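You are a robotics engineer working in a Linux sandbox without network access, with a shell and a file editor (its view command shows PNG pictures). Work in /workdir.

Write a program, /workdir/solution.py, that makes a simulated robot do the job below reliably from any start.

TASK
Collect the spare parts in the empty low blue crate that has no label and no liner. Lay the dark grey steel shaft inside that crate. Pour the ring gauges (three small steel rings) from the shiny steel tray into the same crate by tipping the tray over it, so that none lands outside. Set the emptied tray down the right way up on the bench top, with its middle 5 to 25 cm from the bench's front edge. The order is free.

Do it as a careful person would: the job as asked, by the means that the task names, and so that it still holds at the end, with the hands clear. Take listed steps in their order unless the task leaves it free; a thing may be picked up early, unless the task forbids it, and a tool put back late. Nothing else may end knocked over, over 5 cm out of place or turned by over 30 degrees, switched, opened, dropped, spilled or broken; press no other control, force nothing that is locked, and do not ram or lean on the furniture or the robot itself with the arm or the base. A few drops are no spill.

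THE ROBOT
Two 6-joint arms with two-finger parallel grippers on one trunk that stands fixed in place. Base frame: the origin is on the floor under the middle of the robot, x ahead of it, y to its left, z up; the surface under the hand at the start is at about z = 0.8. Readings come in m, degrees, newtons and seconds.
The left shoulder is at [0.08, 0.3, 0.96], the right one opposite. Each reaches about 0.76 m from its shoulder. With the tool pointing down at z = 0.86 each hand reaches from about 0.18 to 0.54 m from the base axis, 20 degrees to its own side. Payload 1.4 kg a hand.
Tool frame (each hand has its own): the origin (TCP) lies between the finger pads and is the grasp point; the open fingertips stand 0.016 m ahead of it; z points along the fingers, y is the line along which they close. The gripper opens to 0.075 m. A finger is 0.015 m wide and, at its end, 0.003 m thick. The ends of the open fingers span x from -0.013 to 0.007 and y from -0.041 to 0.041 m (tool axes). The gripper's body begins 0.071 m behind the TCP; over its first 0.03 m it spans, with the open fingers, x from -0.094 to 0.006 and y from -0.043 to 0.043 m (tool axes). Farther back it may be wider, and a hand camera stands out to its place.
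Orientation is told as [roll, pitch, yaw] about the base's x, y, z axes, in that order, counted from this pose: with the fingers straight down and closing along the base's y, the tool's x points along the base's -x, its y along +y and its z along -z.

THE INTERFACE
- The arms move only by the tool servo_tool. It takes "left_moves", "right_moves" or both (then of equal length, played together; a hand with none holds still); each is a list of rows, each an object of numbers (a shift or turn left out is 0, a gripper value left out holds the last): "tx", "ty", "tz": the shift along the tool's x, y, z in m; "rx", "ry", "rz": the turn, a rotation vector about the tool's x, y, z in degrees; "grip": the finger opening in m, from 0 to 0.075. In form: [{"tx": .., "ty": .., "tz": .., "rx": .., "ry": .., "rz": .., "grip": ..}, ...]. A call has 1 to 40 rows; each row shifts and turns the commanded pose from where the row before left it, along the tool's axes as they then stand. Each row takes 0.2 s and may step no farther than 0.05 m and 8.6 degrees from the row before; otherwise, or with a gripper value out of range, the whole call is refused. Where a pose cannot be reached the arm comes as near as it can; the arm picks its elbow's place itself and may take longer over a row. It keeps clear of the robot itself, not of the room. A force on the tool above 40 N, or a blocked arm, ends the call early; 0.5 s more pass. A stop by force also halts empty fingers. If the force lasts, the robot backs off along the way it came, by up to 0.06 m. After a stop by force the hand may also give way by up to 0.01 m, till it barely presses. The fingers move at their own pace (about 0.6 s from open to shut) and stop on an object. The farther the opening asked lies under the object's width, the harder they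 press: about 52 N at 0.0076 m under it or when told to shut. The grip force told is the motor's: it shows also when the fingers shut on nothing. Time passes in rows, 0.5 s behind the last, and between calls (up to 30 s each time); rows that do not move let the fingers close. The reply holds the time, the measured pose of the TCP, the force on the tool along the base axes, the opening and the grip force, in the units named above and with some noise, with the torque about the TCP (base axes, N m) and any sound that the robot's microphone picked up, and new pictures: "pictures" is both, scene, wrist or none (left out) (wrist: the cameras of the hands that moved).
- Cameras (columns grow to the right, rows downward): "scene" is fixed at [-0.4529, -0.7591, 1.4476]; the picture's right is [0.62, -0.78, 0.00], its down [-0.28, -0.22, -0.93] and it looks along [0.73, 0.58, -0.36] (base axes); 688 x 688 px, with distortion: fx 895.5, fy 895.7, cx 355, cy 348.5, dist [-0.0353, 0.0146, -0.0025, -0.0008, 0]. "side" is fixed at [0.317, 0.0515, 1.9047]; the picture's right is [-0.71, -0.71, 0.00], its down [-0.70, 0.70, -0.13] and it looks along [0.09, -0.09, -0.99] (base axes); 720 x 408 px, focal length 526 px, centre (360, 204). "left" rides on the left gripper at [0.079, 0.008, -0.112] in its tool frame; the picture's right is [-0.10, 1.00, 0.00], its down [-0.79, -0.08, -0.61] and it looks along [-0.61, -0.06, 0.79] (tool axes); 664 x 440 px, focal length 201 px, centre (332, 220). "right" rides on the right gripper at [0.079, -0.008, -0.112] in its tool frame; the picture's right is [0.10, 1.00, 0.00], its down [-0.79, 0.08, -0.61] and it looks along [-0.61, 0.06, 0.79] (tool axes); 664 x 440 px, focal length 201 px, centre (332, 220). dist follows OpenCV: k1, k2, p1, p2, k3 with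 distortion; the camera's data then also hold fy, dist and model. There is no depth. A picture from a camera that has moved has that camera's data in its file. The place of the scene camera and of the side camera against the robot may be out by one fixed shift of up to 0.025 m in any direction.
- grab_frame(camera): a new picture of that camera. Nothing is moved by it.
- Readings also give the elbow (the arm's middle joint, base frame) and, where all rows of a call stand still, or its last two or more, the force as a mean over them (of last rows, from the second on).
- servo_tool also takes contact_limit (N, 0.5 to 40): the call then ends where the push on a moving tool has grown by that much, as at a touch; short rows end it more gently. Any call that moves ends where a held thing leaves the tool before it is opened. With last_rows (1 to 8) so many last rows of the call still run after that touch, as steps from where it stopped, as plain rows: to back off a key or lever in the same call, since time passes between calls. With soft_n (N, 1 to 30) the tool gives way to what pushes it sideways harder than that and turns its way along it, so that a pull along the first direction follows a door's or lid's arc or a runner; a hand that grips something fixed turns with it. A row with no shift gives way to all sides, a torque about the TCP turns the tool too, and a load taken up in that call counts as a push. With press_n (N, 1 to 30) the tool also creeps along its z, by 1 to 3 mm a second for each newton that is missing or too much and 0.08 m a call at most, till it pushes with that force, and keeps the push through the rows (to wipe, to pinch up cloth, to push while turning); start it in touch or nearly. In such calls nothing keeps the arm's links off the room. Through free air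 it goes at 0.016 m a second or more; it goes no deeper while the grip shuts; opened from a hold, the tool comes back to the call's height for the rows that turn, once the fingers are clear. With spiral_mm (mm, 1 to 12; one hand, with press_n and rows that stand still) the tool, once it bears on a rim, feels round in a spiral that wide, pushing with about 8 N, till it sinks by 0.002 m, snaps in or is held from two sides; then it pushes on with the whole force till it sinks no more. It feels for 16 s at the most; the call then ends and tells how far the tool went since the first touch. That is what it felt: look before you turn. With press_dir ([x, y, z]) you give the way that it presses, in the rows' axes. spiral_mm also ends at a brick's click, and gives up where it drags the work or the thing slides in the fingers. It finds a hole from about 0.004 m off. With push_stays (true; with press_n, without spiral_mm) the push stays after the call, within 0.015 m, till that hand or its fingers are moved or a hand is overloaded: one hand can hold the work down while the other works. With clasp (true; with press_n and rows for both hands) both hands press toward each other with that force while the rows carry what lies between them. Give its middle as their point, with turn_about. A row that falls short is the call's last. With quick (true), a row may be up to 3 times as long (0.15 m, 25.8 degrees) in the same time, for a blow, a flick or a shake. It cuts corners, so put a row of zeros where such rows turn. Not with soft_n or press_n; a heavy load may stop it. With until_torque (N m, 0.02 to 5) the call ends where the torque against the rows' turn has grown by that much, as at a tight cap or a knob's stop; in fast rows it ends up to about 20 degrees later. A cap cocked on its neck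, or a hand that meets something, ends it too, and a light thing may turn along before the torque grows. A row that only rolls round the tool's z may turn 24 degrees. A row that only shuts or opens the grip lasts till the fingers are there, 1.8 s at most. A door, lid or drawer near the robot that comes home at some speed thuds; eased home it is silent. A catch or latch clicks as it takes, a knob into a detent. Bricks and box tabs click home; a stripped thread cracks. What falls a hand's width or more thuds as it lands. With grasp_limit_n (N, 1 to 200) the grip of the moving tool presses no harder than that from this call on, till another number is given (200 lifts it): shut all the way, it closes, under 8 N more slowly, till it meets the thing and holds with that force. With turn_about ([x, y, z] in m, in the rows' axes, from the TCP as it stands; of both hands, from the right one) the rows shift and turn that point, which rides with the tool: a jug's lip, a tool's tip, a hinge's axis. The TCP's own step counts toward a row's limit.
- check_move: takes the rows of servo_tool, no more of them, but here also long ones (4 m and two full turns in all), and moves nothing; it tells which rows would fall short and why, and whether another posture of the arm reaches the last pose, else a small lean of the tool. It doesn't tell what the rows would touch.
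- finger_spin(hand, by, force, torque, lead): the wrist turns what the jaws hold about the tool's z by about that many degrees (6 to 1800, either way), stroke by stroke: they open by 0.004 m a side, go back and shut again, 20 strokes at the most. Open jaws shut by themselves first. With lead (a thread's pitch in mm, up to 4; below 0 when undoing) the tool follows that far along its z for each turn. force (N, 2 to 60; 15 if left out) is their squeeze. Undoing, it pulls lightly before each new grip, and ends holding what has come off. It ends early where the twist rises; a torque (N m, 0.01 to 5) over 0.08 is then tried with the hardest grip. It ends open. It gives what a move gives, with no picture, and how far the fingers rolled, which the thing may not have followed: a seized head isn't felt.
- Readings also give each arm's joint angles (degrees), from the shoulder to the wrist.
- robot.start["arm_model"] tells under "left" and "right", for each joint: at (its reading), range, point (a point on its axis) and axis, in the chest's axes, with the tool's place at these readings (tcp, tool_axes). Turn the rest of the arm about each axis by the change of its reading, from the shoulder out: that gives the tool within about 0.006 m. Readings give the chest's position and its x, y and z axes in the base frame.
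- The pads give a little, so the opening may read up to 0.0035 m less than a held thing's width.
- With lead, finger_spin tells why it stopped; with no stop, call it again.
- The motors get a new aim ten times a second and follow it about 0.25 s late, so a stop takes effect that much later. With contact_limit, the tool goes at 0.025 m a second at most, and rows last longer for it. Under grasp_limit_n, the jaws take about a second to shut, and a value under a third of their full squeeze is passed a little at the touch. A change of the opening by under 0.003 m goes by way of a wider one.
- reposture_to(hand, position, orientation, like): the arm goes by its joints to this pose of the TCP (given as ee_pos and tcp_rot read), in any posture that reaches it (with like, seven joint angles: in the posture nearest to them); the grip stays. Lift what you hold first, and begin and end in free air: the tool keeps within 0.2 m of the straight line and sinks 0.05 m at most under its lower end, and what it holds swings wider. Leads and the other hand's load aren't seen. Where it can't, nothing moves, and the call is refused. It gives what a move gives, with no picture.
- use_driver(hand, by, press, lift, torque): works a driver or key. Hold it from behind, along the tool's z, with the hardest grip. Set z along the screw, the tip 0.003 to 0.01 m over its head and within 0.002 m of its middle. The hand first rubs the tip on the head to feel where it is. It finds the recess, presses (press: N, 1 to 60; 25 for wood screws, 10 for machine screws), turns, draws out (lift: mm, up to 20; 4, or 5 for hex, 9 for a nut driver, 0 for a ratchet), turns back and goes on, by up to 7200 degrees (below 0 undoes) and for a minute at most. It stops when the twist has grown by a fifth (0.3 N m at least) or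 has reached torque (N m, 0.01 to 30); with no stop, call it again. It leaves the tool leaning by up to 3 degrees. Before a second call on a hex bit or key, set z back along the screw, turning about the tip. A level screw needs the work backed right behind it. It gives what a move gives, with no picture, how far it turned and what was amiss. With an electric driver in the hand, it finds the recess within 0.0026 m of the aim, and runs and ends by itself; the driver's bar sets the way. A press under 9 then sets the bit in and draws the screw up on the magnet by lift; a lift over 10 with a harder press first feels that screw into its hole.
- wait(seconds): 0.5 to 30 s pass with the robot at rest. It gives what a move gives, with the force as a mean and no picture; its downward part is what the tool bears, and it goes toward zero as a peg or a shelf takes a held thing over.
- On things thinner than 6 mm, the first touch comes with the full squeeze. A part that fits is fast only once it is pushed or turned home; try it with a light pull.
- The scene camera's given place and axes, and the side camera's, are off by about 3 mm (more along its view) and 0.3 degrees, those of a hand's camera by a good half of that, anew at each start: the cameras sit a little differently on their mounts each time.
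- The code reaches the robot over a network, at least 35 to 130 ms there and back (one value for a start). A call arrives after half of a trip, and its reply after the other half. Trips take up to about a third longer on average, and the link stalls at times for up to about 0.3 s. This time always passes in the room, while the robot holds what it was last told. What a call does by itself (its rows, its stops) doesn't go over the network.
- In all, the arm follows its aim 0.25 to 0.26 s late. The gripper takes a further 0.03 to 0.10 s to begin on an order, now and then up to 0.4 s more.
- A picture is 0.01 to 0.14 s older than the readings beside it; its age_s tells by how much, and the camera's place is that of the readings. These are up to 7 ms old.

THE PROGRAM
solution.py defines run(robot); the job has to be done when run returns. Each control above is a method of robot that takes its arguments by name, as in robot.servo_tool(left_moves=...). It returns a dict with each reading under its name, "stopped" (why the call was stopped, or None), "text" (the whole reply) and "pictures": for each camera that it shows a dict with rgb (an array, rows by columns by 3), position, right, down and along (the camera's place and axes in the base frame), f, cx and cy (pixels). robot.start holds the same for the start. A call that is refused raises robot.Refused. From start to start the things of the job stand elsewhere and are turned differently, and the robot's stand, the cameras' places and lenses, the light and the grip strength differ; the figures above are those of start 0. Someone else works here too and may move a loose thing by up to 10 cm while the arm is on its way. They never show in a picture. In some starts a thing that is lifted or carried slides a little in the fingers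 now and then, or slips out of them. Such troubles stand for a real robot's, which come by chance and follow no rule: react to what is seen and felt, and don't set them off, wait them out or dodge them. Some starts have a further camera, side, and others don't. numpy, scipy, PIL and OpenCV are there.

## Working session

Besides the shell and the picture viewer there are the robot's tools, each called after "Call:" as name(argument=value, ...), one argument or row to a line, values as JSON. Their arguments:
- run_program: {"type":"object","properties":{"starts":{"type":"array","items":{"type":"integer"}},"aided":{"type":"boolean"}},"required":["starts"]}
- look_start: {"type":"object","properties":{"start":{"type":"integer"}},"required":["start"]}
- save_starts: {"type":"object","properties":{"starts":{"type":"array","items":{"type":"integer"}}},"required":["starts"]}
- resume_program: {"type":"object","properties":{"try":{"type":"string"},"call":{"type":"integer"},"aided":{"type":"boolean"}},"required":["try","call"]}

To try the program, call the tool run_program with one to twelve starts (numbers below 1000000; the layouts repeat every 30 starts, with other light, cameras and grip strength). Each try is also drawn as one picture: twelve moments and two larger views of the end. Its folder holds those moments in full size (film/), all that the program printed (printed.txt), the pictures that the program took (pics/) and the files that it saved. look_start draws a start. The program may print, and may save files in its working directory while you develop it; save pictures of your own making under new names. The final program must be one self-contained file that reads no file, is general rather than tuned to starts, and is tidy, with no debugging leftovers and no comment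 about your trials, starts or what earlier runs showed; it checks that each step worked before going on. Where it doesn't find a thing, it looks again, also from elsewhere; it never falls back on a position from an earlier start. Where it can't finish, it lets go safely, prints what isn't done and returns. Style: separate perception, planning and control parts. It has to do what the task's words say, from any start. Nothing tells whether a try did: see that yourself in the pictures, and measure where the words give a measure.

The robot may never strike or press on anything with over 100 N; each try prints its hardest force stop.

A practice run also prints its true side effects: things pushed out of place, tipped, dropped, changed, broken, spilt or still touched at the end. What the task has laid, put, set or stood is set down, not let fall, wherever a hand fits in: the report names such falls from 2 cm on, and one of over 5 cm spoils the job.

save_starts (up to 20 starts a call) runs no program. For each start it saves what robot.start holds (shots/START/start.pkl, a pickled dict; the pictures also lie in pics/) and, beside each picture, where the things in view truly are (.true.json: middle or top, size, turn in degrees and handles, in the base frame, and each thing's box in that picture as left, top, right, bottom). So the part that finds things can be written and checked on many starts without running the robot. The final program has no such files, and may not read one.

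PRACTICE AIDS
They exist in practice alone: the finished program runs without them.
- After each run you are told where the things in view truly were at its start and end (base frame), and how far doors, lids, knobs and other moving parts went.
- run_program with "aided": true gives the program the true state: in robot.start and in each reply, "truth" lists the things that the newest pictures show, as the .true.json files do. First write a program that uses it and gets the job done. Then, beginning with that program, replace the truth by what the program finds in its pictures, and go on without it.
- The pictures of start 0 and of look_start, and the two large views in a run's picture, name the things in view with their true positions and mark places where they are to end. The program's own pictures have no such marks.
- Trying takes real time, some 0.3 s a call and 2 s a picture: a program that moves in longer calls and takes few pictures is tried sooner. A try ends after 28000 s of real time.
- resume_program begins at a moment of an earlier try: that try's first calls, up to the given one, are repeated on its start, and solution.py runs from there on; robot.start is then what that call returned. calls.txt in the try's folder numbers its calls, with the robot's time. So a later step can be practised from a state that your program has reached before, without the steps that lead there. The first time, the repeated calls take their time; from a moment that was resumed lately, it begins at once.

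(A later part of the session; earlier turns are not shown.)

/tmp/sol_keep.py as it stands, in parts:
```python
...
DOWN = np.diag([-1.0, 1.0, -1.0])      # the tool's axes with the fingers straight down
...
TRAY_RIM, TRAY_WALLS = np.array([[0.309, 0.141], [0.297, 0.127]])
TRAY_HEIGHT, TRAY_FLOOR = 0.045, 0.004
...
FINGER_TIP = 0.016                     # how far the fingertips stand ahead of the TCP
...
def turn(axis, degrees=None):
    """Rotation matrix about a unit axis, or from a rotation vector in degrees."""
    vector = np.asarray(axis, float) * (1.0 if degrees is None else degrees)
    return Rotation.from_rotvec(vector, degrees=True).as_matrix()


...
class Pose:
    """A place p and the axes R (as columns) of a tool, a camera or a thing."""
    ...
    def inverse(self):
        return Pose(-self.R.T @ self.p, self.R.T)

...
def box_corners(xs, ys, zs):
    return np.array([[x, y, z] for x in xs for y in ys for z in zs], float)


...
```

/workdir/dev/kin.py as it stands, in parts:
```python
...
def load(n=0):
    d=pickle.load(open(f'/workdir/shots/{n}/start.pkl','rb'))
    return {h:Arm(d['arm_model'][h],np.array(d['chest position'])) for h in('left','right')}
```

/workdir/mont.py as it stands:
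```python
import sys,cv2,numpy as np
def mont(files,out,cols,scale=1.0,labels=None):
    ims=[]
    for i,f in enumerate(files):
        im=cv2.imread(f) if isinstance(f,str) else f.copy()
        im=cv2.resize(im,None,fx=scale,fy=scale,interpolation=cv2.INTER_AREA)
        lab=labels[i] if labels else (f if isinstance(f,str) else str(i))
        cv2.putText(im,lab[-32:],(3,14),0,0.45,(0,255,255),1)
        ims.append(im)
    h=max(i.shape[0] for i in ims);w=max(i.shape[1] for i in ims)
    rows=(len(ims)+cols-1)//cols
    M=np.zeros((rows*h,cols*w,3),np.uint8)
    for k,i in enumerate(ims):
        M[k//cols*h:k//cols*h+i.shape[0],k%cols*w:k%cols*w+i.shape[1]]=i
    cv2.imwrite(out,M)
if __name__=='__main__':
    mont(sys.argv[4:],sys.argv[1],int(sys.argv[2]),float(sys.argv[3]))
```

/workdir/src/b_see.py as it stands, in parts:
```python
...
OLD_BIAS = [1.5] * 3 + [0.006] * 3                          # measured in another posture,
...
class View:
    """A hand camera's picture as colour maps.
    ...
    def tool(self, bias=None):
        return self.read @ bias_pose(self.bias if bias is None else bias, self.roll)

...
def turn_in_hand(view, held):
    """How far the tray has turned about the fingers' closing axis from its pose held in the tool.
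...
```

```bash
cd /workdir; cat solution.py | sed -n 900,1371p
```

```text
                        tips = box_corners((-0.013, 0.007), (0,), (FINGER_TIP,)) @ axes.T
                        place = [along, wall * TRAY_WALLS[1] / 2, TRAY_FLOOR + 0.002 - tips[:, 2].min()]
                        options.append((turned, turned @ Pose(np.array(place), axes)))
                        costs.append(lean - 5 * wall * SIDES[self.side] + 0.1 * abs(turned.yaw) + 400 * abs(along))
        poses = [tool for _, tool in options]
        best, cost = self.cheapest(poses, np.array(costs), hand_points(WALL_OPENING), 0.012, 0.035)
        return options[best] if np.isfinite(cost) else None

    def tray_hover(self, tray, grasp):
        """The tool's pose with the open fingers just over the wall and the tray's near end in view."""
        inward = -tray.R[:, 0]
        return self.eased(grasp.shifted(0.06 * Z + 0.04 * inward), hand_points(WALL_OPENING), 0.01, inward=inward)

    def lifting_path(self, tray, held):
        """Tool poses that raise the tray off the bench, its far end a little ahead."""
        points = loaded_points(held, TRAY_POINTS)
        heel = Pose.flat(-TRAY_WALLS[0] / 2, 0, 0, 0)
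        poses = [tray @ heel @ Pose(rise * Z, turn(Y, -tilt)) @ heel.inverse() @ held.inverse()
                 for rise, tilt in ((0.02, 0), (0.045, 4), (0.075, 10), (0.1, 17))]
        return poses[:1] + [self.eased(pose, points, 0.015, TRAY_SAG, inward=-tray.R[:, 0]) for pose in poses[1:]]

    def tipped(self, held, lip, tilt):
        """The tool's pose that holds the tray's near lip at a place, tipped in the arm's own plane."""
        ray = lip - arm_base(self.side)
        sideways = held.inverse().p[1] / np.hypot(*ray[:2])
        axes = turn(Z, np.degrees(np.arctan2(ray[1], ray[0]) + np.arcsin(sideways))) @ turn(Y, -tilt)
        return Pose(lip - axes @ [-TRAY_RIM[0] / 2, 0, TRAY_HEIGHT], axes) @ held.inverse()

    def tipping_path(self, held):
        """Tool poses that tip the tray with its lip low and well inside the crate: up to and past upright."""
        points, options = loaded_points(held, TRAY_POINTS), []
        for x, y, z in box_corners((0, 0.025, 0.05), (-0.05, 0, 0.05, 0.1), (CRATE_HEIGHT + 0.02,)):
            lip = self.scene.crate.to_world([x, -y * SIDES[self.side], z])
            with suppress(Setback):
                pose = self.eased(self.tipped(held, lip, 114), points, 0.025, TRAY_SAG, back=0)
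                upright = self.tipped(held, lip, POURING_TILTS[0])
                cost = (pose @ held).p[2] + 0.15 * abs(y) - 0.3 * x + 3 * self.strain(upright.p, upright.R)
                options.append((cost, lip))
        lip = required(min(options, key=lambda option: option[0], default=None), "the crate is out of reach")[1]
        eased = partial(self.eased, points=points, margin=0.025, sag=TRAY_SAG)
        return ([eased(self.tipped(held, lip, tilt)) for tilt in SAFE_TILTS],
                [eased(self.tipped(held, lip, tilt), back=0.02) for tilt in POURING_TILTS])

    def tray_place(self, held):
        """The tool's pose for standing the tray on bare mat, its middle about 15 cm from the edge; or None."""
        edge, poses, costs = self.scene.edge, [], []
        outward = np.cross(Z, edge.inward) * SIDES[self.side]
        foot = np.vstack([outline(TRAY_RIM * share, 0, 0.02)[0] for share in (1, 0.5)])
        for depth in (0.12, 0.14, 0.16, 0.18):
            for offset in np.arange(0.02, 0.71, 0.02):
                for yaw in range(-90, 91, 15):
                    tray = Pose((edge.offset + depth) * edge.inward + offset * outward + BENCH_Z * Z, turn(Z, yaw))
                    ground = tray.to_world(foot)
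                    room = min(self.scene.clutter.distance(ground, False).min(), edge.depth(ground).min() + 0.015,
                               outside_by(self.scene.crate.to_local(ground), CRATE_RIM).min() - 0.01)
                    if room > 0.005:
                        poses.append(tray @ held.inverse())
                        costs.append(1500 * max(0.04 - room, 0) + 200 * abs(depth - 0.15) + 0.1 * abs(yaw)
                                     + 40 * offset)
        if not poses:
            return None
        best, cost = self.cheapest(poses, np.array(costs), hand_points(WALL_OPENING), 0.015, 0.06)
        return poses[best] if np.isfinite(cost) else None


# ======================================================================================
# Control
# ======================================================================================

ATTEMPTS = 4
MOST_ROWS = 40
FEELING_STEP = 0.007


class Hand:
    """Moves one hand through true poses, making up for its bias and for the give of its joints."""

    def __init__(self, robot, side):
        self.robot, self.side, self.reply = robot, side, robot.start
        self.bias = np.zeros(6)
        self.aim = tool_pose(self.reply, side)         # the pose that the robot was last told
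        self.give = np.zeros(6)                        # joint angles reached, less those told
        self.trail = []                                # the poses passed since a thing was taken

    @property
    def pose(self):
        roll = tool_roll(self.side, self.reply[self.side + "_joint angles"])
        return tool_pose(self.reply, self.side) @ bias_pose(self.bias, roll)

    @property
    def opening(self):
        return self.reply[self.side + "_opening"]

    @property
    def holding(self):
        return bool(self.trail) and self.opening > 0.001

    def _joints(self, pose):
        return arm_joints(self.side, pose.p, pose.R)[0]

    def _aim_for(self, pose):
        """What to tell the robot so that the hand truly comes to the pose."""
        joints = biased_joints(self.side, self.bias, pose.p, pose.R)[0] - self.give
        joints = np.clip(joints, JOINT_LIMITS[:, 0] + 1, JOINT_LIMITS[:, 1] - 1)
        joints[2] = max(joints[2], ELBOW_OFFSET + 12)
        return arm_pose(self.side, joints)

    def _rows(self, path, step, angle):
        """Rows that lead through the poses, each within the step and the angle."""
        rows = []
        for pose in path:
            start, self.aim = self.aim, self._aim_for(pose)
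            whole = start.inverse() @ self.aim
            count = int(np.ceil(max(np.linalg.norm(whole.p) / step, np.linalg.norm(turn_vector(whole.R)) / angle, 1)))
            for k in range(count):
                move = start.blend(self.aim, k / count).inverse() @ start.blend(self.aim, (k + 1) / count)
                values = map(float, [*move.p, *turn_vector(move.R)])
                rows.append(dict(zip(("tx", "ty", "tz", "rx", "ry", "rz"), values)))
        return rows

    def _send(self, rows, **options):
        for begin in range(0, len(rows), MOST_ROWS):
            try:
                self.reply = self.robot.servo_tool(**{self.side + "_moves": rows[begin:begin + MOST_ROWS]}, **options)
            except self.robot.Refused as refusal:
                raise Setback(f"a move was refused: {refusal}") from refusal
            trouble = self.reply["stopped"] or first(t for t in ("out of reach", "leant on") if t in self.reply["text"])
            if trouble:
                raise Setback(f"a move of the {self.side} hand ended badly ({trouble})")
            if self.trail and not self.holding:
                raise Setback(f"the {self.side} hand has lost what it held")

    def _arrive(self, pose):
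        """Check that a move through free air has come to its pose, and note the joints' give there."""
        if np.linalg.norm(self.pose.p - pose.p) > (0.06 if self.trail else 0.028):
            raise Setback(f"something holds up the {self.side} hand")
        self.give = self._joints(tool_pose(self.reply, self.side)) - self._joints(self.aim)

    def move(self, path, step=0.04, angle=8.0, opening=None):
        rows = self._rows(path, step, angle)
        if opening is not None:
            rows[0]["grip"] = opening
        self._send(rows)
        self._arrive(path[-1])

    def settle(self, pose, within=0.004):
        for _ in range(3):
            if np.linalg.norm(self.pose.p - pose.p) < within:
                break
            self.move([pose], 0.015, 4.0)

    def carry(self, path, step=0.02, angle=4.0):
        """Go through the poses one by one, so that the give follows the changing load."""
        for pose in path:
            self.move([pose], step, angle)
            self.trail.append(pose)

    def there_and_back(self, out, back):
        """Go out slowly, rest a second and come back, all in one call.

        With a load held far out, the joints give so much that a call ending there counts as blocked.
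        """
        self._send(self._rows(out, 0.04, 4.5) + [{}] * 5 + self._rows(back, 0.045, 8.0))
        self._arrive(back[-1])

    def touch_down(self, place, depth):
        """Aim under the place by the depth, and lower still until the fingers or the held thing bear."""
        self._send(self._rows([place.shifted(-depth * Z)], 0.007, 4.0))
        for further in FEELING_STEP * np.arange(1, 5):
            height = self.pose.p[2]
            self._send(self._rows([place.shifted(-(depth + further) * Z)], 0.004, 4.0))
            if height - self.pose.p[2] < 0.4 * FEELING_STEP:
                break
        else:
            raise Setback(f"the {self.side} hand meets no surface")
        if self.pose.p[2] > place.p[2] + 0.025:
            raise Setback(f"the {self.side} hand comes to rest too high")

    def take(self, thinnest, thickest, name):
        """Shut the fingers, and check by their opening that they hold the named thing."""
        self._send([{"grip": 0.0}, {}, {}])
        if not thinnest < self.opening < thickest:
            raise Setback(f"the fingers missed the {name}")
        self.trail = [self.pose]

    def set_down(self, place, opening):
        """Lower the held thing until the surface bears it, and let go."""
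        self.give = np.zeros(6)
        self.touch_down(place, 0.003)
        self.release(opening)

    def release(self, opening):
        self.trail = []
        self._send([{"grip": opening}, {}, {}])

    def look(self, spread):
        self._send([{}], pictures="wrist")
        return View(self.reply, self.side, self.bias, spread)

    def steady(self):
        """After a stop it is unknown what pose the robot aims at: tell it outright to stay where it is."""
        self.reply = self.robot.wait(seconds=0.5)
        if not self.holding:
            self.trail, self.give = [], np.zeros(6)
        self.aim = self._aim_for(self.pose)
        angles = Rotation.from_matrix(self.aim.R @ DOWN.T).as_euler("xyz", degrees=True)
        for _ in range(2):
            with suppress(self.robot.Refused):
                self.reply = self.robot.reposture_to(hand=self.side, position=self.aim.p.tolist(),
                                                     orientation=angles.tolist(),
                                                     like=self.reply[self.side + "_joint angles"])
                if not self.reply["stopped"]:
                    return
        self.aim = tool_pose(self.reply, self.side)

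    def _insist(self, action, *arguments):
        try:
            action(*arguments)
        except Setback:
            self.steady()

    def recover(self):
        """After a setback: take what is still held back the way it came, and let go of it there."""
        self.steady()
        for pose in self.trail[:0:-1]:
            if self.holding:
                self._insist(self.move, [pose], 0.02, 4.0)
        if self.holding:
            self._insist(self.set_down, self.trail[0], SHAFT_OPENING)
        if self.holding or 0.001 < self.opening < 0.025:
            self._insist(self.release, SHAFT_OPENING)


class Job:
    """The job's steps. Each starts from a fresh survey and raises Setback where a check fails."""

    def __init__(self, robot):
        self.hands = {side: Hand(robot, side) for side in SIDES}
        self.scene = None
        self.shaft_laid = self.tray_tipped = self.tray_stood = False      # by a hand, not by a fall

    # ---- looking and getting about

    def planner(self, hand):
        return Planner(hand.side, hand.bias, self.scene)

    def other(self, hand):
        return next(other for other in self.hands.values() if other is not hand)

    def hand_for(self, thing, name):
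        """The hand on the thing's side; the other one makes room for it."""
        hand = self.hands[side_of(required(thing, f"the {name} is not found"))]
        self.make_room_for(hand)
        return hand

    def travel(self, hand, goal, opening):
        """Take an empty hand to the goal, clear of what is known to stand on the bench."""
        hand.move(self.planner(hand).route(hand.pose, goal, hand_points(opening), 0.04), opening=opening)

    def withdraw(self, hand):
        """Raise an empty hand from among the things on the bench."""
        if hand.pose.p[2] < BENCH_Z + 0.13:
            goal = Pose(np.r_[hand.pose.p[:2], BENCH_Z + 0.14], hand.pose.R)
            hand.move([self.planner(hand).eased(goal, hand_points(hand.opening), 0.01)], 0.02)

    def look(self, hand, find):
        """What find makes of a new view from the hand, whose bias is corrected on the way."""
        view = hand.look(OLD_BIAS)
        correct_by_crate(view, self.scene.crate)
        finding = find(view)
        hand.bias = view.bias
        return finding

    def survey(self):
        """Look over the bench afresh, from further viewpoints as long as something is not found."""
        scene = Scene()
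        for viewpoint in VIEWPOINTS:
            for hand in sorted(self.hands.values(), key=lambda hand: SIDES[hand.side] * hand.pose.p[1]):
                self.withdraw(hand)
                self.travel(hand, self.planner(hand).survey_pose(viewpoint), 0.0)
            views = {side: hand.look(NEW_BIAS) for side, hand in self.hands.items()}
            scene.add(**views)
            for side, hand in self.hands.items():
                hand.bias = views[side].bias
            self.scene = scene if scene.crate else self.scene
            if scene.tray and scene.shaft and (scene.rings == RING_COUNT or not self.tray_tipped):
                return
        required(scene.crate, "the empty blue crate is not found")

    def make_room_for(self, busy):
        free = self.other(busy)
        self.travel(free, self.planner(free).waiting_pose(), 0.0)

    def crate_has_moved(self, busy, load):
        """Have the free hand check the crate's place, and keep the new one if it has changed.

        load holds points, in the tool's frame, on what the busy hand carries.
        """
        view = self.other(busy).look(FRESH_BIAS)
        for points in (hand_points(busy.opening), load):
            view.ignore(busy.pose.to_world(points))
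        crate = required(refind_crate(view, self.scene.crate), "the crate is out of sight")
        if crate.near(self.scene.crate, 0.015, 4):
            return False
        self.scene.crate = crate
        self.make_room_for(busy)
        return True

    # ---- the shaft

    def take_shaft(self, hand):
        """Grip the shaft at its middle and lift it; returns its pose in the tool."""
        shaft = self.scene.shaft
        for _ in range(ATTEMPTS):
            planner = self.planner(hand)
            grasp = required(planner.shaft_grasp(shaft), "the shaft is out of reach")
            held = grasp.inverse() @ shaft
            hover = planner.eased(grasp.shifted(-0.07 * grasp.R[:, 2]), hand_points(SHAFT_OPENING), 0.01)
            self.travel(hand, hover, SHAFT_OPENING)
            before, seen = shaft, self.look(hand, partial(self.scene.shaft_in, expected=shaft))
            shaft = required(seen, "the shaft has gone").facing_like(before)
            if shaft.near(before, 0.02, 8):
                break
        else:
            raise Setback("the shaft does not stay in place")
        grasp = shaft @ held.inverse()
        near = grasp.shifted(-0.025 * grasp.R[:, 2])
        hand.move([near], 0.015)
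        hand.settle(near)
        hand.touch_down(grasp, 0.0)
        hand.take(0.005, 0.013, "shaft")
        hand.carry([near, planner.eased(hover.shifted(0.025 * Z), loaded_points(held, SHAFT_POINTS), 0.025)])
        return held

    def lay_shaft(self):
        hand = self.hand_for(self.scene.shaft, "shaft")
        self.shaft_laid = False
        held = self.take_shaft(hand)
        points = loaded_points(held, SHAFT_POINTS)
        for _ in range(ATTEMPTS):
            planner = self.planner(hand)
            place = required(planner.shaft_place(held, hand.pose), "the crate is out of reach")
            above = planner.eased(place.shifted(0.085 * Z), points, 0.025)
            hand.carry(planner.route(hand.pose, above, points, 0.03), 0.025, 6)
            if not self.crate_has_moved(hand, held.to_world(SHAFT_POINTS)):
                break
        else:
            raise Setback("the crate does not stay in place")
        near = place.shifted(0.02 * Z)
        hand.carry([near], 0.015)
        hand.settle(near)
        hand.touch_down(place, 0.004)
        hand.release(0.03)
        self.shaft_laid = True
        hand.move([near, above], 0.02)

    # ---- the tray

    def take_tray(self, hand):
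        """Grip the tray by a long wall and lift it; returns its pose in the tool."""
        tray = self.scene.tray
        for _ in range(ATTEMPTS):
            planner = self.planner(hand)
            before, grasp = required(planner.tray_grasp(tray), "the tray is out of reach")
            held = grasp.inverse() @ before
            self.travel(hand, planner.tray_hover(before, grasp), WALL_OPENING)
            seen = self.look(hand, partial(find_tray, edge=self.scene.edge, expected=before))
            tray = required(seen, "the tray has gone").facing_like(before)
            if tray.near(before, 0.012, 5):
                break
        else:
            raise Setback("the tray does not stay in place")
        grasp = tray @ held.inverse()
        hand.move([grasp.shifted(0.02 * Z)], 0.015)
        hand.move([grasp], 0.008)
        hand.settle(grasp, 0.003)
        hand.take(0.001, 0.007, "tray")
        self.tray_stood = False
        lift = self.planner(hand).lifting_path(tray, held)
        hand.carry([lift[0].shifted(0.012 * Z)], 0.008)
        hand.carry(lift[1:], 0.012, 3)
        return held

    def tray_hold(self, hand, grasped, most_turn):
        """The tray's pose in the tool as the hand's camera shows it now."""
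        angle = turn_in_hand(hand.look(OLD_BIAS), grasped)
        if abs(angle) > most_turn:
            raise Setback("the tray has turned in the fingers")
        return Pose(np.zeros(3), turn(Y, angle)) @ grasped

    def tip_tray(self, hand, grasped):
        """Tip the held tray over the crate until it is well past upright, and back."""
        held = self.tray_hold(hand, grasped, 12)
        for _ in range(ATTEMPTS):
            planner = self.planner(hand)
            rising, pouring = planner.tipping_path(held)
            hand.carry(planner.route(hand.pose, rising[0], loaded_points(held, TRAY_POINTS), 0.03, TRAY_SAG))
            before, held = held, self.tray_hold(hand, grasped, 12)
            if not self.crate_has_moved(hand, held.to_world(TRAY_POINTS)) and held.near(before, 0.02, 4):
                break
        else:
            raise Setback("the crate or the tray does not stay in place")
        hand.carry(rising[1:])
        pouring = [pose.shifted(0.015 * Z) for pose in pouring]        # the arm sinks as the tool comes level
        self.tray_tipped = True
        hand.there_and_back(pouring, pouring[-3::-2] + rising[:0:-1])
        hand.carry(rising[:1])

    def set_tray_down(self, hand, grasped):
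        planner, held = self.planner(hand), self.tray_hold(hand, grasped, 30)
        for _ in range(ATTEMPTS):
            place = required(planner.tray_place(held), "there is no room for the tray")
            lowering = planner.lifting_path(place @ held, held)[::-1]
            route = planner.route(hand.pose, lowering[0], loaded_points(held, TRAY_POINTS), 0.03, TRAY_SAG)
            hand.carry(route, 0.03, 6)
            before, held = held, self.tray_hold(hand, grasped, 30)
            if held.near(before, 0.02, 4):
                break
        hand.carry(lowering[1:], 0.015)
        hand.set_down(place, WALL_OPENING)
        self.tray_stood = True
        hand.move([place.shifted(0.02 * Z), planner.tray_hover(place @ held, place)], 0.02)

    def pour_rings(self):
        hand = self.hand_for(self.scene.tray, "tray")
        grasped = self.take_tray(hand)
        self.tip_tray(hand, grasped)
        self.set_tray_down(hand, grasped)

    def stand_tray(self):
        hand = self.hand_for(self.scene.tray, "tray")
        self.set_tray_down(hand, self.take_tray(hand))

    # ---- the whole

    def open_points(self):
        """What the last survey shows as not done, each with the step that does it, if there is one."""
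        scene, points = self.scene, {}
        inside = scene.shaft and scene.in_crate(scene.shaft.to_world(SHAFT_POINTS), 0.02).all()
        if not (inside and self.shaft_laid):
            points["the shaft is not laid in the crate"] = self.lay_shaft
        if scene.tray_loaded or not self.tray_tipped:
            points["the rings are not all poured from the tray"] = self.pour_rings
        elif scene.rings < RING_COUNT:
            points[f"only {scene.rings} of the {RING_COUNT} poured rings can be made out in the crate"] = None
        if not (scene.tray and self.tray_stood and 0.065 < scene.edge.depth(scene.tray.p) < 0.235):
            points["the tray is not set down by the bench's front edge"] = self.stand_tray
        return points

    def work(self):
        """Survey and take the next open step, until none is left; returns what is not done."""
        attempts, undone = Counter(), ["the things of the job are not found"]
        while attempts[self.survey] < ATTEMPTS:
            step = self.survey
            try:
                step()
                undone = self.open_points()
                step = first(step for step in undone.values() if attempts[step] < ATTEMPTS)
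                if step is None:
                    break
                step()
            except Setback as setback:
                print(f"Setback: {setback}.")
                for hand in self.hands.values():
                    hand.recover()
            attempts[step] += 1
        return list(undone)


def run(robot):
    undone = Job(robot).work()
    print("Not done: " + "; ".join(undone) + "." if undone else "The job is done.")
```

```bash
cd /workdir; cut -c1-200 runs/022_start29/calls.txt | sed -n 60,190p
```

```text
60 107.5 s servo_tool
61 109.1 s servo_tool
62 109.8 s servo_tool
63 112.8 s servo_tool
64 113.9 s servo_tool
65 115.1 s servo_tool
66 116.2 s servo_tool
67 117.4 s servo_tool
68 118.6 s servo_tool
69 119.7 s servo_tool
70 120.9 s servo_tool
71 121.7 s servo_tool
72 124.3 s servo_tool
73 125.6 s servo_tool
74 127.0 s servo_tool
75 128.3 s servo_tool
76 129.1 s servo_tool
77 130.3 s servo_tool
78 131.5 s servo_tool
79 132.6 s servo_tool
80 134.2 s servo_tool
81 135.2 s servo_tool
82 136.2 s wait
83 136.9 s reposture_to
84 138.0 s wait
85 138.8 s reposture_to
86 139.8 s servo_tool
87 140.7 s servo_tool
88 141.9 s servo_tool
89 143.1 s servo_tool
90 144.6 s servo_tool
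91 146.2 s servo_tool
92 147.7 s servo_tool
93 149.4 s servo_tool
94 150.8 s servo_tool
95 152.1 s servo_tool
96 153.6 s servo_tool
97 154.9 s servo_tool
98 156.3 s servo_tool
99 157.7 s servo_tool
100 159.0 s servo_tool
101 160.4 s servo_tool
102 162.3 s servo_tool
103 163.5 s servo_tool
104 165.1 s servo_tool
105 166.4 s servo_tool
106 167.6 s servo_tool
107 168.8 s servo_tool
108 169.9 s servo_tool
109 171.1 s servo_tool
110 172.2 s servo_tool
111 173.4 s servo_tool
112 174.6 s servo_tool
113 175.5 s servo_tool
114 176.7 s servo_tool
115 177.6 s servo_tool
116 179.6 s servo_tool
117 180.6 s servo_tool
118 181.9 s servo_tool
119 182.9 s servo_tool
120 185.3 s servo_tool
121 187.7 s servo_tool
122 188.4 s servo_tool
123 189.2 s servo_tool
124 196.3 s servo_tool
125 199.3 s servo_tool
126 200.0 s servo_tool
127 204.9 s servo_tool
128 206.0 s servo_tool
129 207.4 s servo_tool
130 209.2 s servo_tool
131 210.6 s servo_tool
132 212.0 s servo_tool
133 213.3 s servo_tool
134 214.1 s servo_tool
135 216.4 s servo_tool
136 217.8 s servo_tool
137 219.2 s servo_tool
138 220.5 s servo_tool
139 221.3 s servo_tool
140 222.6 s servo_tool
141 223.9 s servo_tool
142 225.1 s servo_tool
143 226.6 s servo_tool
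144 227.6 s servo_tool
145 229.0 s servo_tool
146 230.6 s servo_tool
147 231.4 s servo_tool
148 232.8 s servo_tool
149 236.3 s servo_tool
150 237.1 s servo_tool
151 237.8 s servo_tool
```

View /workdir/runs/022_start29/film.png

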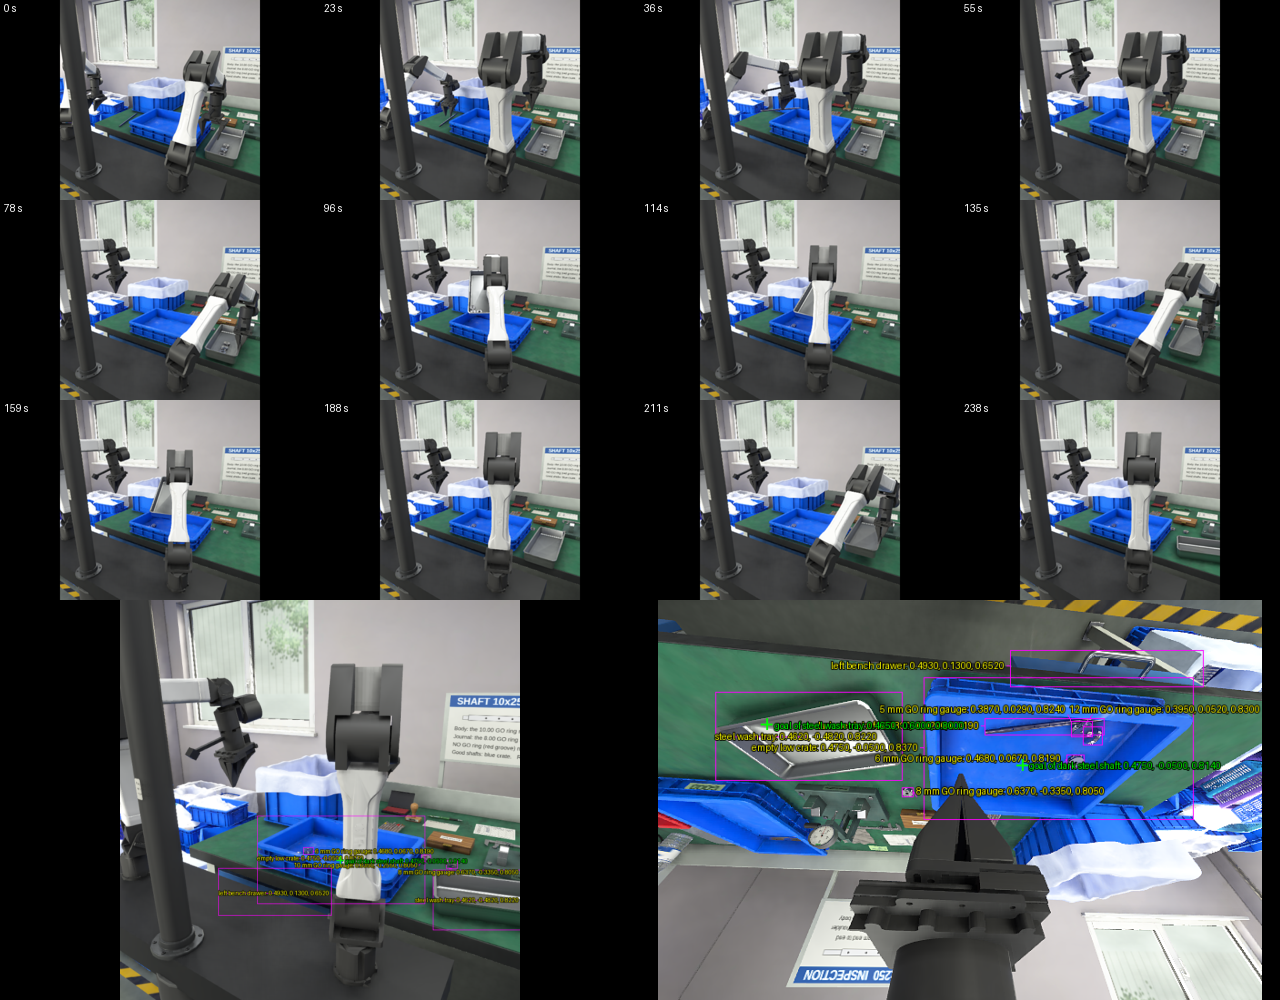

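```bash
cd /workdir; python3 -c "
import cv2, numpy as np
d='runs/022_start29/'
a=[cv2.imread(d+'pics/'+n+'_right.png') for n in ('058','069','077','088','094','161')]
cv2.imwrite('/tmp/m29.png', np.vstack([np.hstack(a[0:2]),np.hstack(a[2:4]),np.hstack(a[4:6])]))
b=cv2.imread(d+'film/07_135s.png'); print(b.shape)
"
```

```text
(400, 640, 3)
```

View /tmp/m29.png

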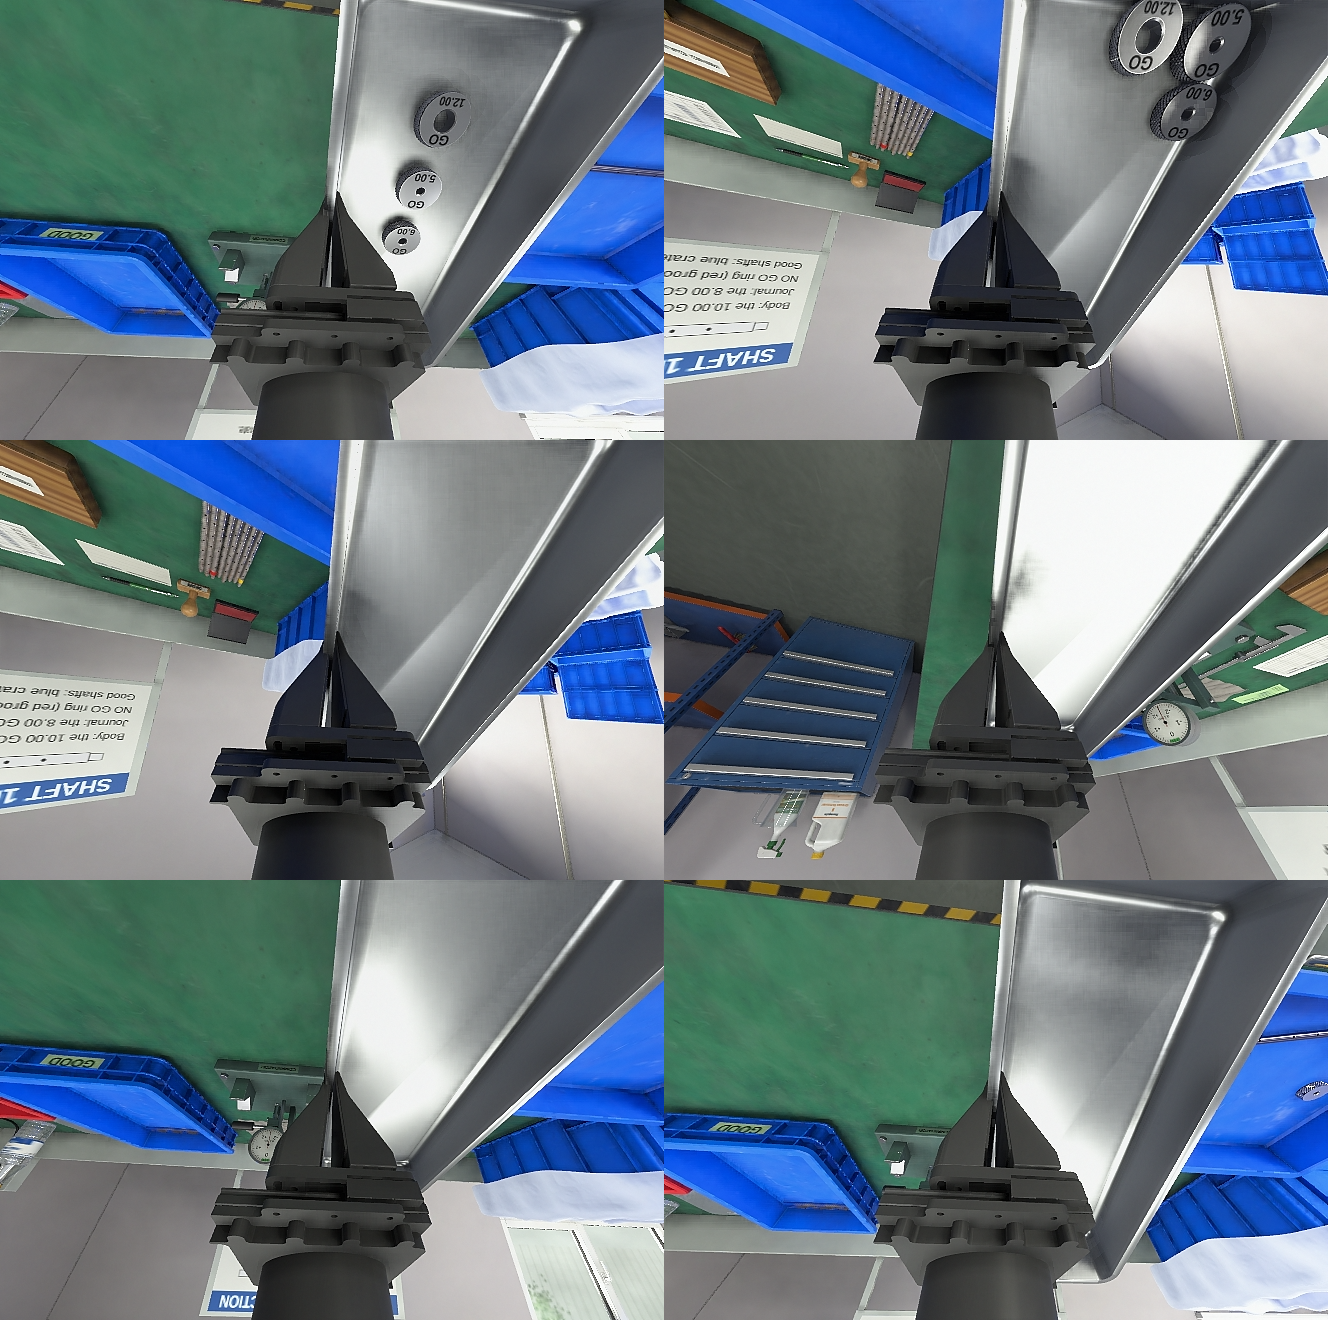

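View /workdir/runs/022_start29/film/07_135s.png

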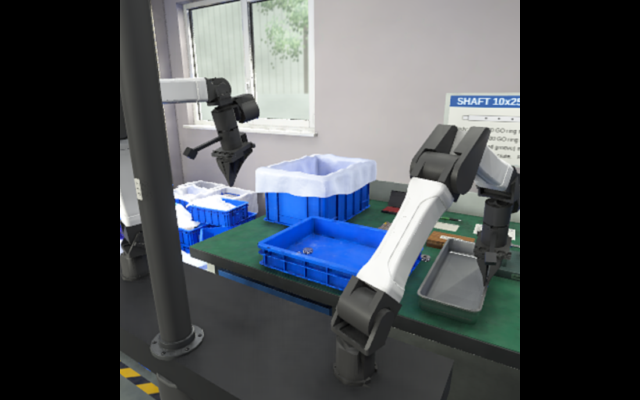

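```bash
cd /workdir; cat dev/pv.py; cat runs/022_start29/pics/094_right.json; ls dev; cat build.sh; cat dev/trace.py
```

```text
import sys,pickle,glob,time,json
sys.path.insert(0,'/workdir')
from mont import mont
import os
for f in sorted(glob.glob('/workdir/src/[a-e]_*.py')): exec(compile(open(f).read(),f,'exec'))
np.set_printoptions(precision=3,suppress=True,linewidth=170)
def tr(r,name):
    T=r['truth']; T=T['things'] if isinstance(T,dict) else T
    t=[t for t in T if name in t['name'] and 'centre' in t]
    return t[0] if t else None
def tpose(t): return Pose.flat(*t['centre'][:2],BENCH_Z,t['yaw'])
def overlay(view,items,s=1.0,mask=True):
    im=np.ascontiguousarray(view.rgb[...,::-1]).copy()
    if mask: im[view.maps['free']<.5]=im[view.maps['free']<.5]//2+np.uint8([60,0,60])
    im=cv2.resize(im,None,fx=s,fy=s,interpolation=cv2.INTER_CUBIC)
    for it in items:
        if callable(it[0]):
            model,pose=it; P=np.vstack([pose.to_world(e.points) for e in model(pose.to_local(view.camera().p))]); col=(0,0,255)
        else: P,col=it
        for u in (view.project(P)+.5)*s-.5:
            if abs(u).max()<5000: cv2.circle(im,tuple((u*8).astype(int)),8,col,-1,cv2.LINE_AA,3)
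    return im
def TRACE(h): pass
def NOTE(*a): print("   #",*a)
{"position": [0.3427, -0.4504, 1.0333], "right": [-0.1273, 0.9901, -0.0584], "down": [0.4991, 0.1148, 0.859], "along": [0.8571, 0.0802, -0.5087], "f": 200.6, "cx": 332.0, "cy": 220.0, "age_s": 0.047}aik.py
bias.pkl
ctx.sh
e1.py
e2.py
e3.py
e4.py
e5.py
ed.py
exlib.py
kin.py
match.pkl
pv.py
s1.py
s10.py
s11.py
s12.py
s13.py
s14.py
s15.py
s16.py
s17.py
s18.py
s19.py
s2.py
s20.py
s21.py
s22.py
s23.py
s24.py
s25.py
s26.py
s27.py
s28.py
s29.py
s3.py
s30.py
s31.py
s32.py
s33.py
s34.py
s35.py
s36.py
s37.py
s4.py
s5.py
s6.py
s7.py
s8.py
s9.py
scenes.pkl
sim.py
t2.py
t3.py
t4.py
t5.py
t_drop.py
t_drop2.py
t_moved.py
t_pour.py
t_pour2.py
t_slip.py
trace.py
vis.py
cd /workdir; if [ "$1" = final ]; then cat src/[a-e]_*.py > solution.py; else cat src/[a-e]_*.py dev/trace.py $1 > solution.py; fi; python3 -m py_compile solution.py


import pickle, functools
LOG=[]
np.set_printoptions(precision=3,suppress=True,linewidth=170)
def TRACE(h):
    L=h.reply;n=h.side;p=tool_pose(L,n)
    extra=[l for l in L['text'].split('\n') if not l.startswith(('left_','right_','chest','time_s','left joints','right joints')) and 'picture' not in l[:12]]
    open('trace.txt','a').write(f"t={L['time_s']:.1f} {n[0]} p={h.pose.p.round(3)} z={h.pose.R[:,2].round(2)} lag={((p.p-h.aim.p)*1e3).round().astype(int)} F={L[n+'_ft_force']} op={L[n+'_opening']} q={[round(a) for i,a in enumerate(L[n+'_joint angles']) if i!=2]} {L['stopped'] or ''} {' | '.join(extra)[:200]}\n")
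    if L.get('pictures'): LOG.append((n,h.bias.copy(),L,STACK[-1],dict(STATE))); pickle.dump(LOG,open('log.pkl','wb'))
def NOTE(*a): open('trace.txt','a').write('# '+' '.join(map(str,a))+'\n')
STACK=['']; STATE={}
def SHOW(o):
    if isinstance(o,Pose): return f"{o.p.round(3)}/{o.yaw:.1f}"
    if isinstance(o,tuple): return '('+','.join(map(SHOW,o))+')'
    return str(o)
_send0=Hand._send
class _Spy:
    def __init__(s,robot,hand): s.r,s.h=robot,hand; s.start=robot.start; s.Refused=robot.Refused
    def wait(s,**k):
        s.h.reply=s.r.wait(**k); TRACE(s.h); return s.h.reply
    def reposture_to(s,**k):
        NOTE('reposture'); s.h.reply=s.r.reposture_to(**k); TRACE(s.h); return s.h.reply
    def servo_tool(s,**k):
        s.h.reply=s.r.servo_tool(**k); TRACE(s.h); return s.h.reply
_init0=Hand.__init__
def _init(self,robot,side): _init0(self,robot,side); self.robot=_Spy(robot,self)
Hand.__init__=_init
def _wrap(owner,name,after=None,push=False):
    f=owner[name] if isinstance(owner,dict) else getattr(owner,name)
    @functools.wraps(f)
    def g(*a,**k):
        if push: NOTE('>>',name); STACK.append(name)
        try: r=f(*a,**k)
        except Setback as e:
            if push: NOTE('SETBACK in',name,e)
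            raise
        finally:
            if push: STACK.pop()
        if after: after(r,*a,*k.values())
        return r
    owner.__setitem__(name,g) if isinstance(owner,dict) else setattr(owner,name,g)
for _n in ('survey','take_shaft','lay_shaft','tip_tray','set_tray_down'): _wrap(Job,_n,push=True)
_wrap(Job,'take_tray',lambda r,*a:STATE.update(held=(r.p,r.R)),push=True)
_wrap(Hand,'recover',push=True)
_wrap(Scene,'add',lambda r,s,*a:(NOTE('scene crate',SHOW(s.crate),'tray',SHOW(s.tray),'shaft',SHOW(s.shaft),'rings',s.rings,s.tray_loaded,'bias',[v.bias[:3].round(1) for v in s.views[-2:]]),s.crate and STATE.update(crate=(s.crate.p,s.crate.R))))
_wrap(Scene,'shaft_in',lambda r,*a:len(a)>2 and NOTE('shaft',SHOW(r)))
_wrap(globals(),'find_tray',lambda r,*a:len(a)>2 and NOTE('tray',SHOW(r)))
_wrap(globals(),'refind_crate',lambda r,*a:NOTE('crate',SHOW(r)))
_wrap(globals(),'correct_by_crate',lambda r,v,c:NOTE('crate confirmed' if v.spread is FRESH_BIAS else 'crate NOT confirmed',v.bias[:3].round(1),(v.bias[3:]*1e3).round()))
for _n in ('shaft_grasp','shaft_place','tray_grasp'): _wrap(Planner,_n,lambda r,*a,_n=_n:NOTE(_n,SHOW(r)))
_wrap(Planner,'tray_place',lambda r,s,h:NOTE('tray_place',SHOW(r),r and SHOW(r@h)))
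_wrap(globals(),'turn_in_hand',lambda r,*a:NOTE('turn_in_hand',r))
_wrap(Hand,'_arrive',lambda r,h,p:np.linalg.norm(h.pose.p-p.p)>.015 and NOTE('miss','loaded' if h.trail else 'empty',round(1e3*np.linalg.norm(h.pose.p-p.p))))
```

```bash
cd /workdir/dev; cat > s38.py <<'E'
from pv import *
import json
d='/workdir/runs/022_start29/pics/'
def cam(n):
    j=json.load(open(d+n+'_right.json'))
    return j,Pose(np.array(j['position']),Rotation.from_matrix(np.column_stack([j[k] for k in('right','down','along')])).as_matrix())
j0,c0=cam('000')
t0=Pose(np.array([0.3974,-0.3001,0.884]),DOWN)
axes=np.column_stack([[0.10,1.0,0],[-0.79,0.08,-0.61],[-0.61,0.06,0.79]])
mount=Pose(np.array([0.079,-0.008,-0.112]),Rotation.from_matrix(axes).as_matrix())
ims=[]
for n in ('058','069','077','088','094','161','166'):
    j,c=cam(n); tool=c@mount.inverse()
    j['rgb']=cv2.imread(d+n+'_right.png')[...,::-1].copy()
    rep={'pictures':{'right':j},'right_ee_pos':tool.p,'right_tcp_rot':Rotation.from_matrix(tool.R@DOWN.T).as_euler('xyz',degrees=True),'right_joint angles':[0]*7,'right_opening':0.003}
    v=View(rep,'right',np.zeros(6),OLD_BIAS)
    out=[]
    for lean in (0,-10):
        A=turn(Y,-lean)@DOWN
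        tips=box_corners((-0.013,0.007),(0,),(FINGER_TIP,))@A.T
        g=Pose(np.array([-0.03,-TRAY_WALLS[1]/2,TRAY_FLOOR+0.002-tips[:,2].min()]),A).inverse()
        out.append(turn_in_hand(v,g))
    print(n,tool.p,tool.R[:,2],out)
E
PYTHONPATH=. python3 s38.py
```

```text
Traceback (most recent call last):
  File "/workdir/dev/s38.py", line 1, in <module>
    from pv import *
  File "/workdir/dev/pv.py", line 3, in <module>
    from mont import mont
  File "/workdir/mont.py", line 1, in <module>
    import sys,cv2,numpy as np
ModuleNotFoundError: No module named 'cv2'
```

```bash
cd /workdir/dev; PYTHONPATH=.:$PYTHONPATH python3 s38.py
```

```text
058 [ 0.419 -0.428  0.96 ] [ 0.083 -0.004 -0.997] [np.float64(-6.0), np.float64(4.0)]
069 [ 0.534 -0.013  1.006] [ 0.523  0.297 -0.799] [np.float64(-6.0), np.float64(4.0)]
077 [ 0.542 -0.007  1.014] [ 0.547  0.316 -0.776] [np.float64(-2.0), np.float64(8.0)]
088 [ 0.385 -0.449  0.956] [ 0.05  -0.251 -0.967] [np.float64(6.0), np.float64(16.0)]
094 [ 0.457 -0.44   0.959] [ 0.373 -0.006 -0.928] [np.float64(8.0), np.float64(18.0)]
161 [ 0.407 -0.431  0.961] [ 0.024 -0.002 -1.   ] [np.float64(-14.0), np.float64(-4.0)]
166 [ 0.388 -0.448  0.96 ] [-0.014 -0.048 -0.999] [np.float64(-14.0), np.float64(-4.0)]
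```

```bash
cd /workdir; cp solution.py dev/final_022.py; cp -r src dev/src_022; sh build.sh; md5sum solution.py
```

```text
847e02d9e40ce3e2e537072bd32946b2  solution.py
```

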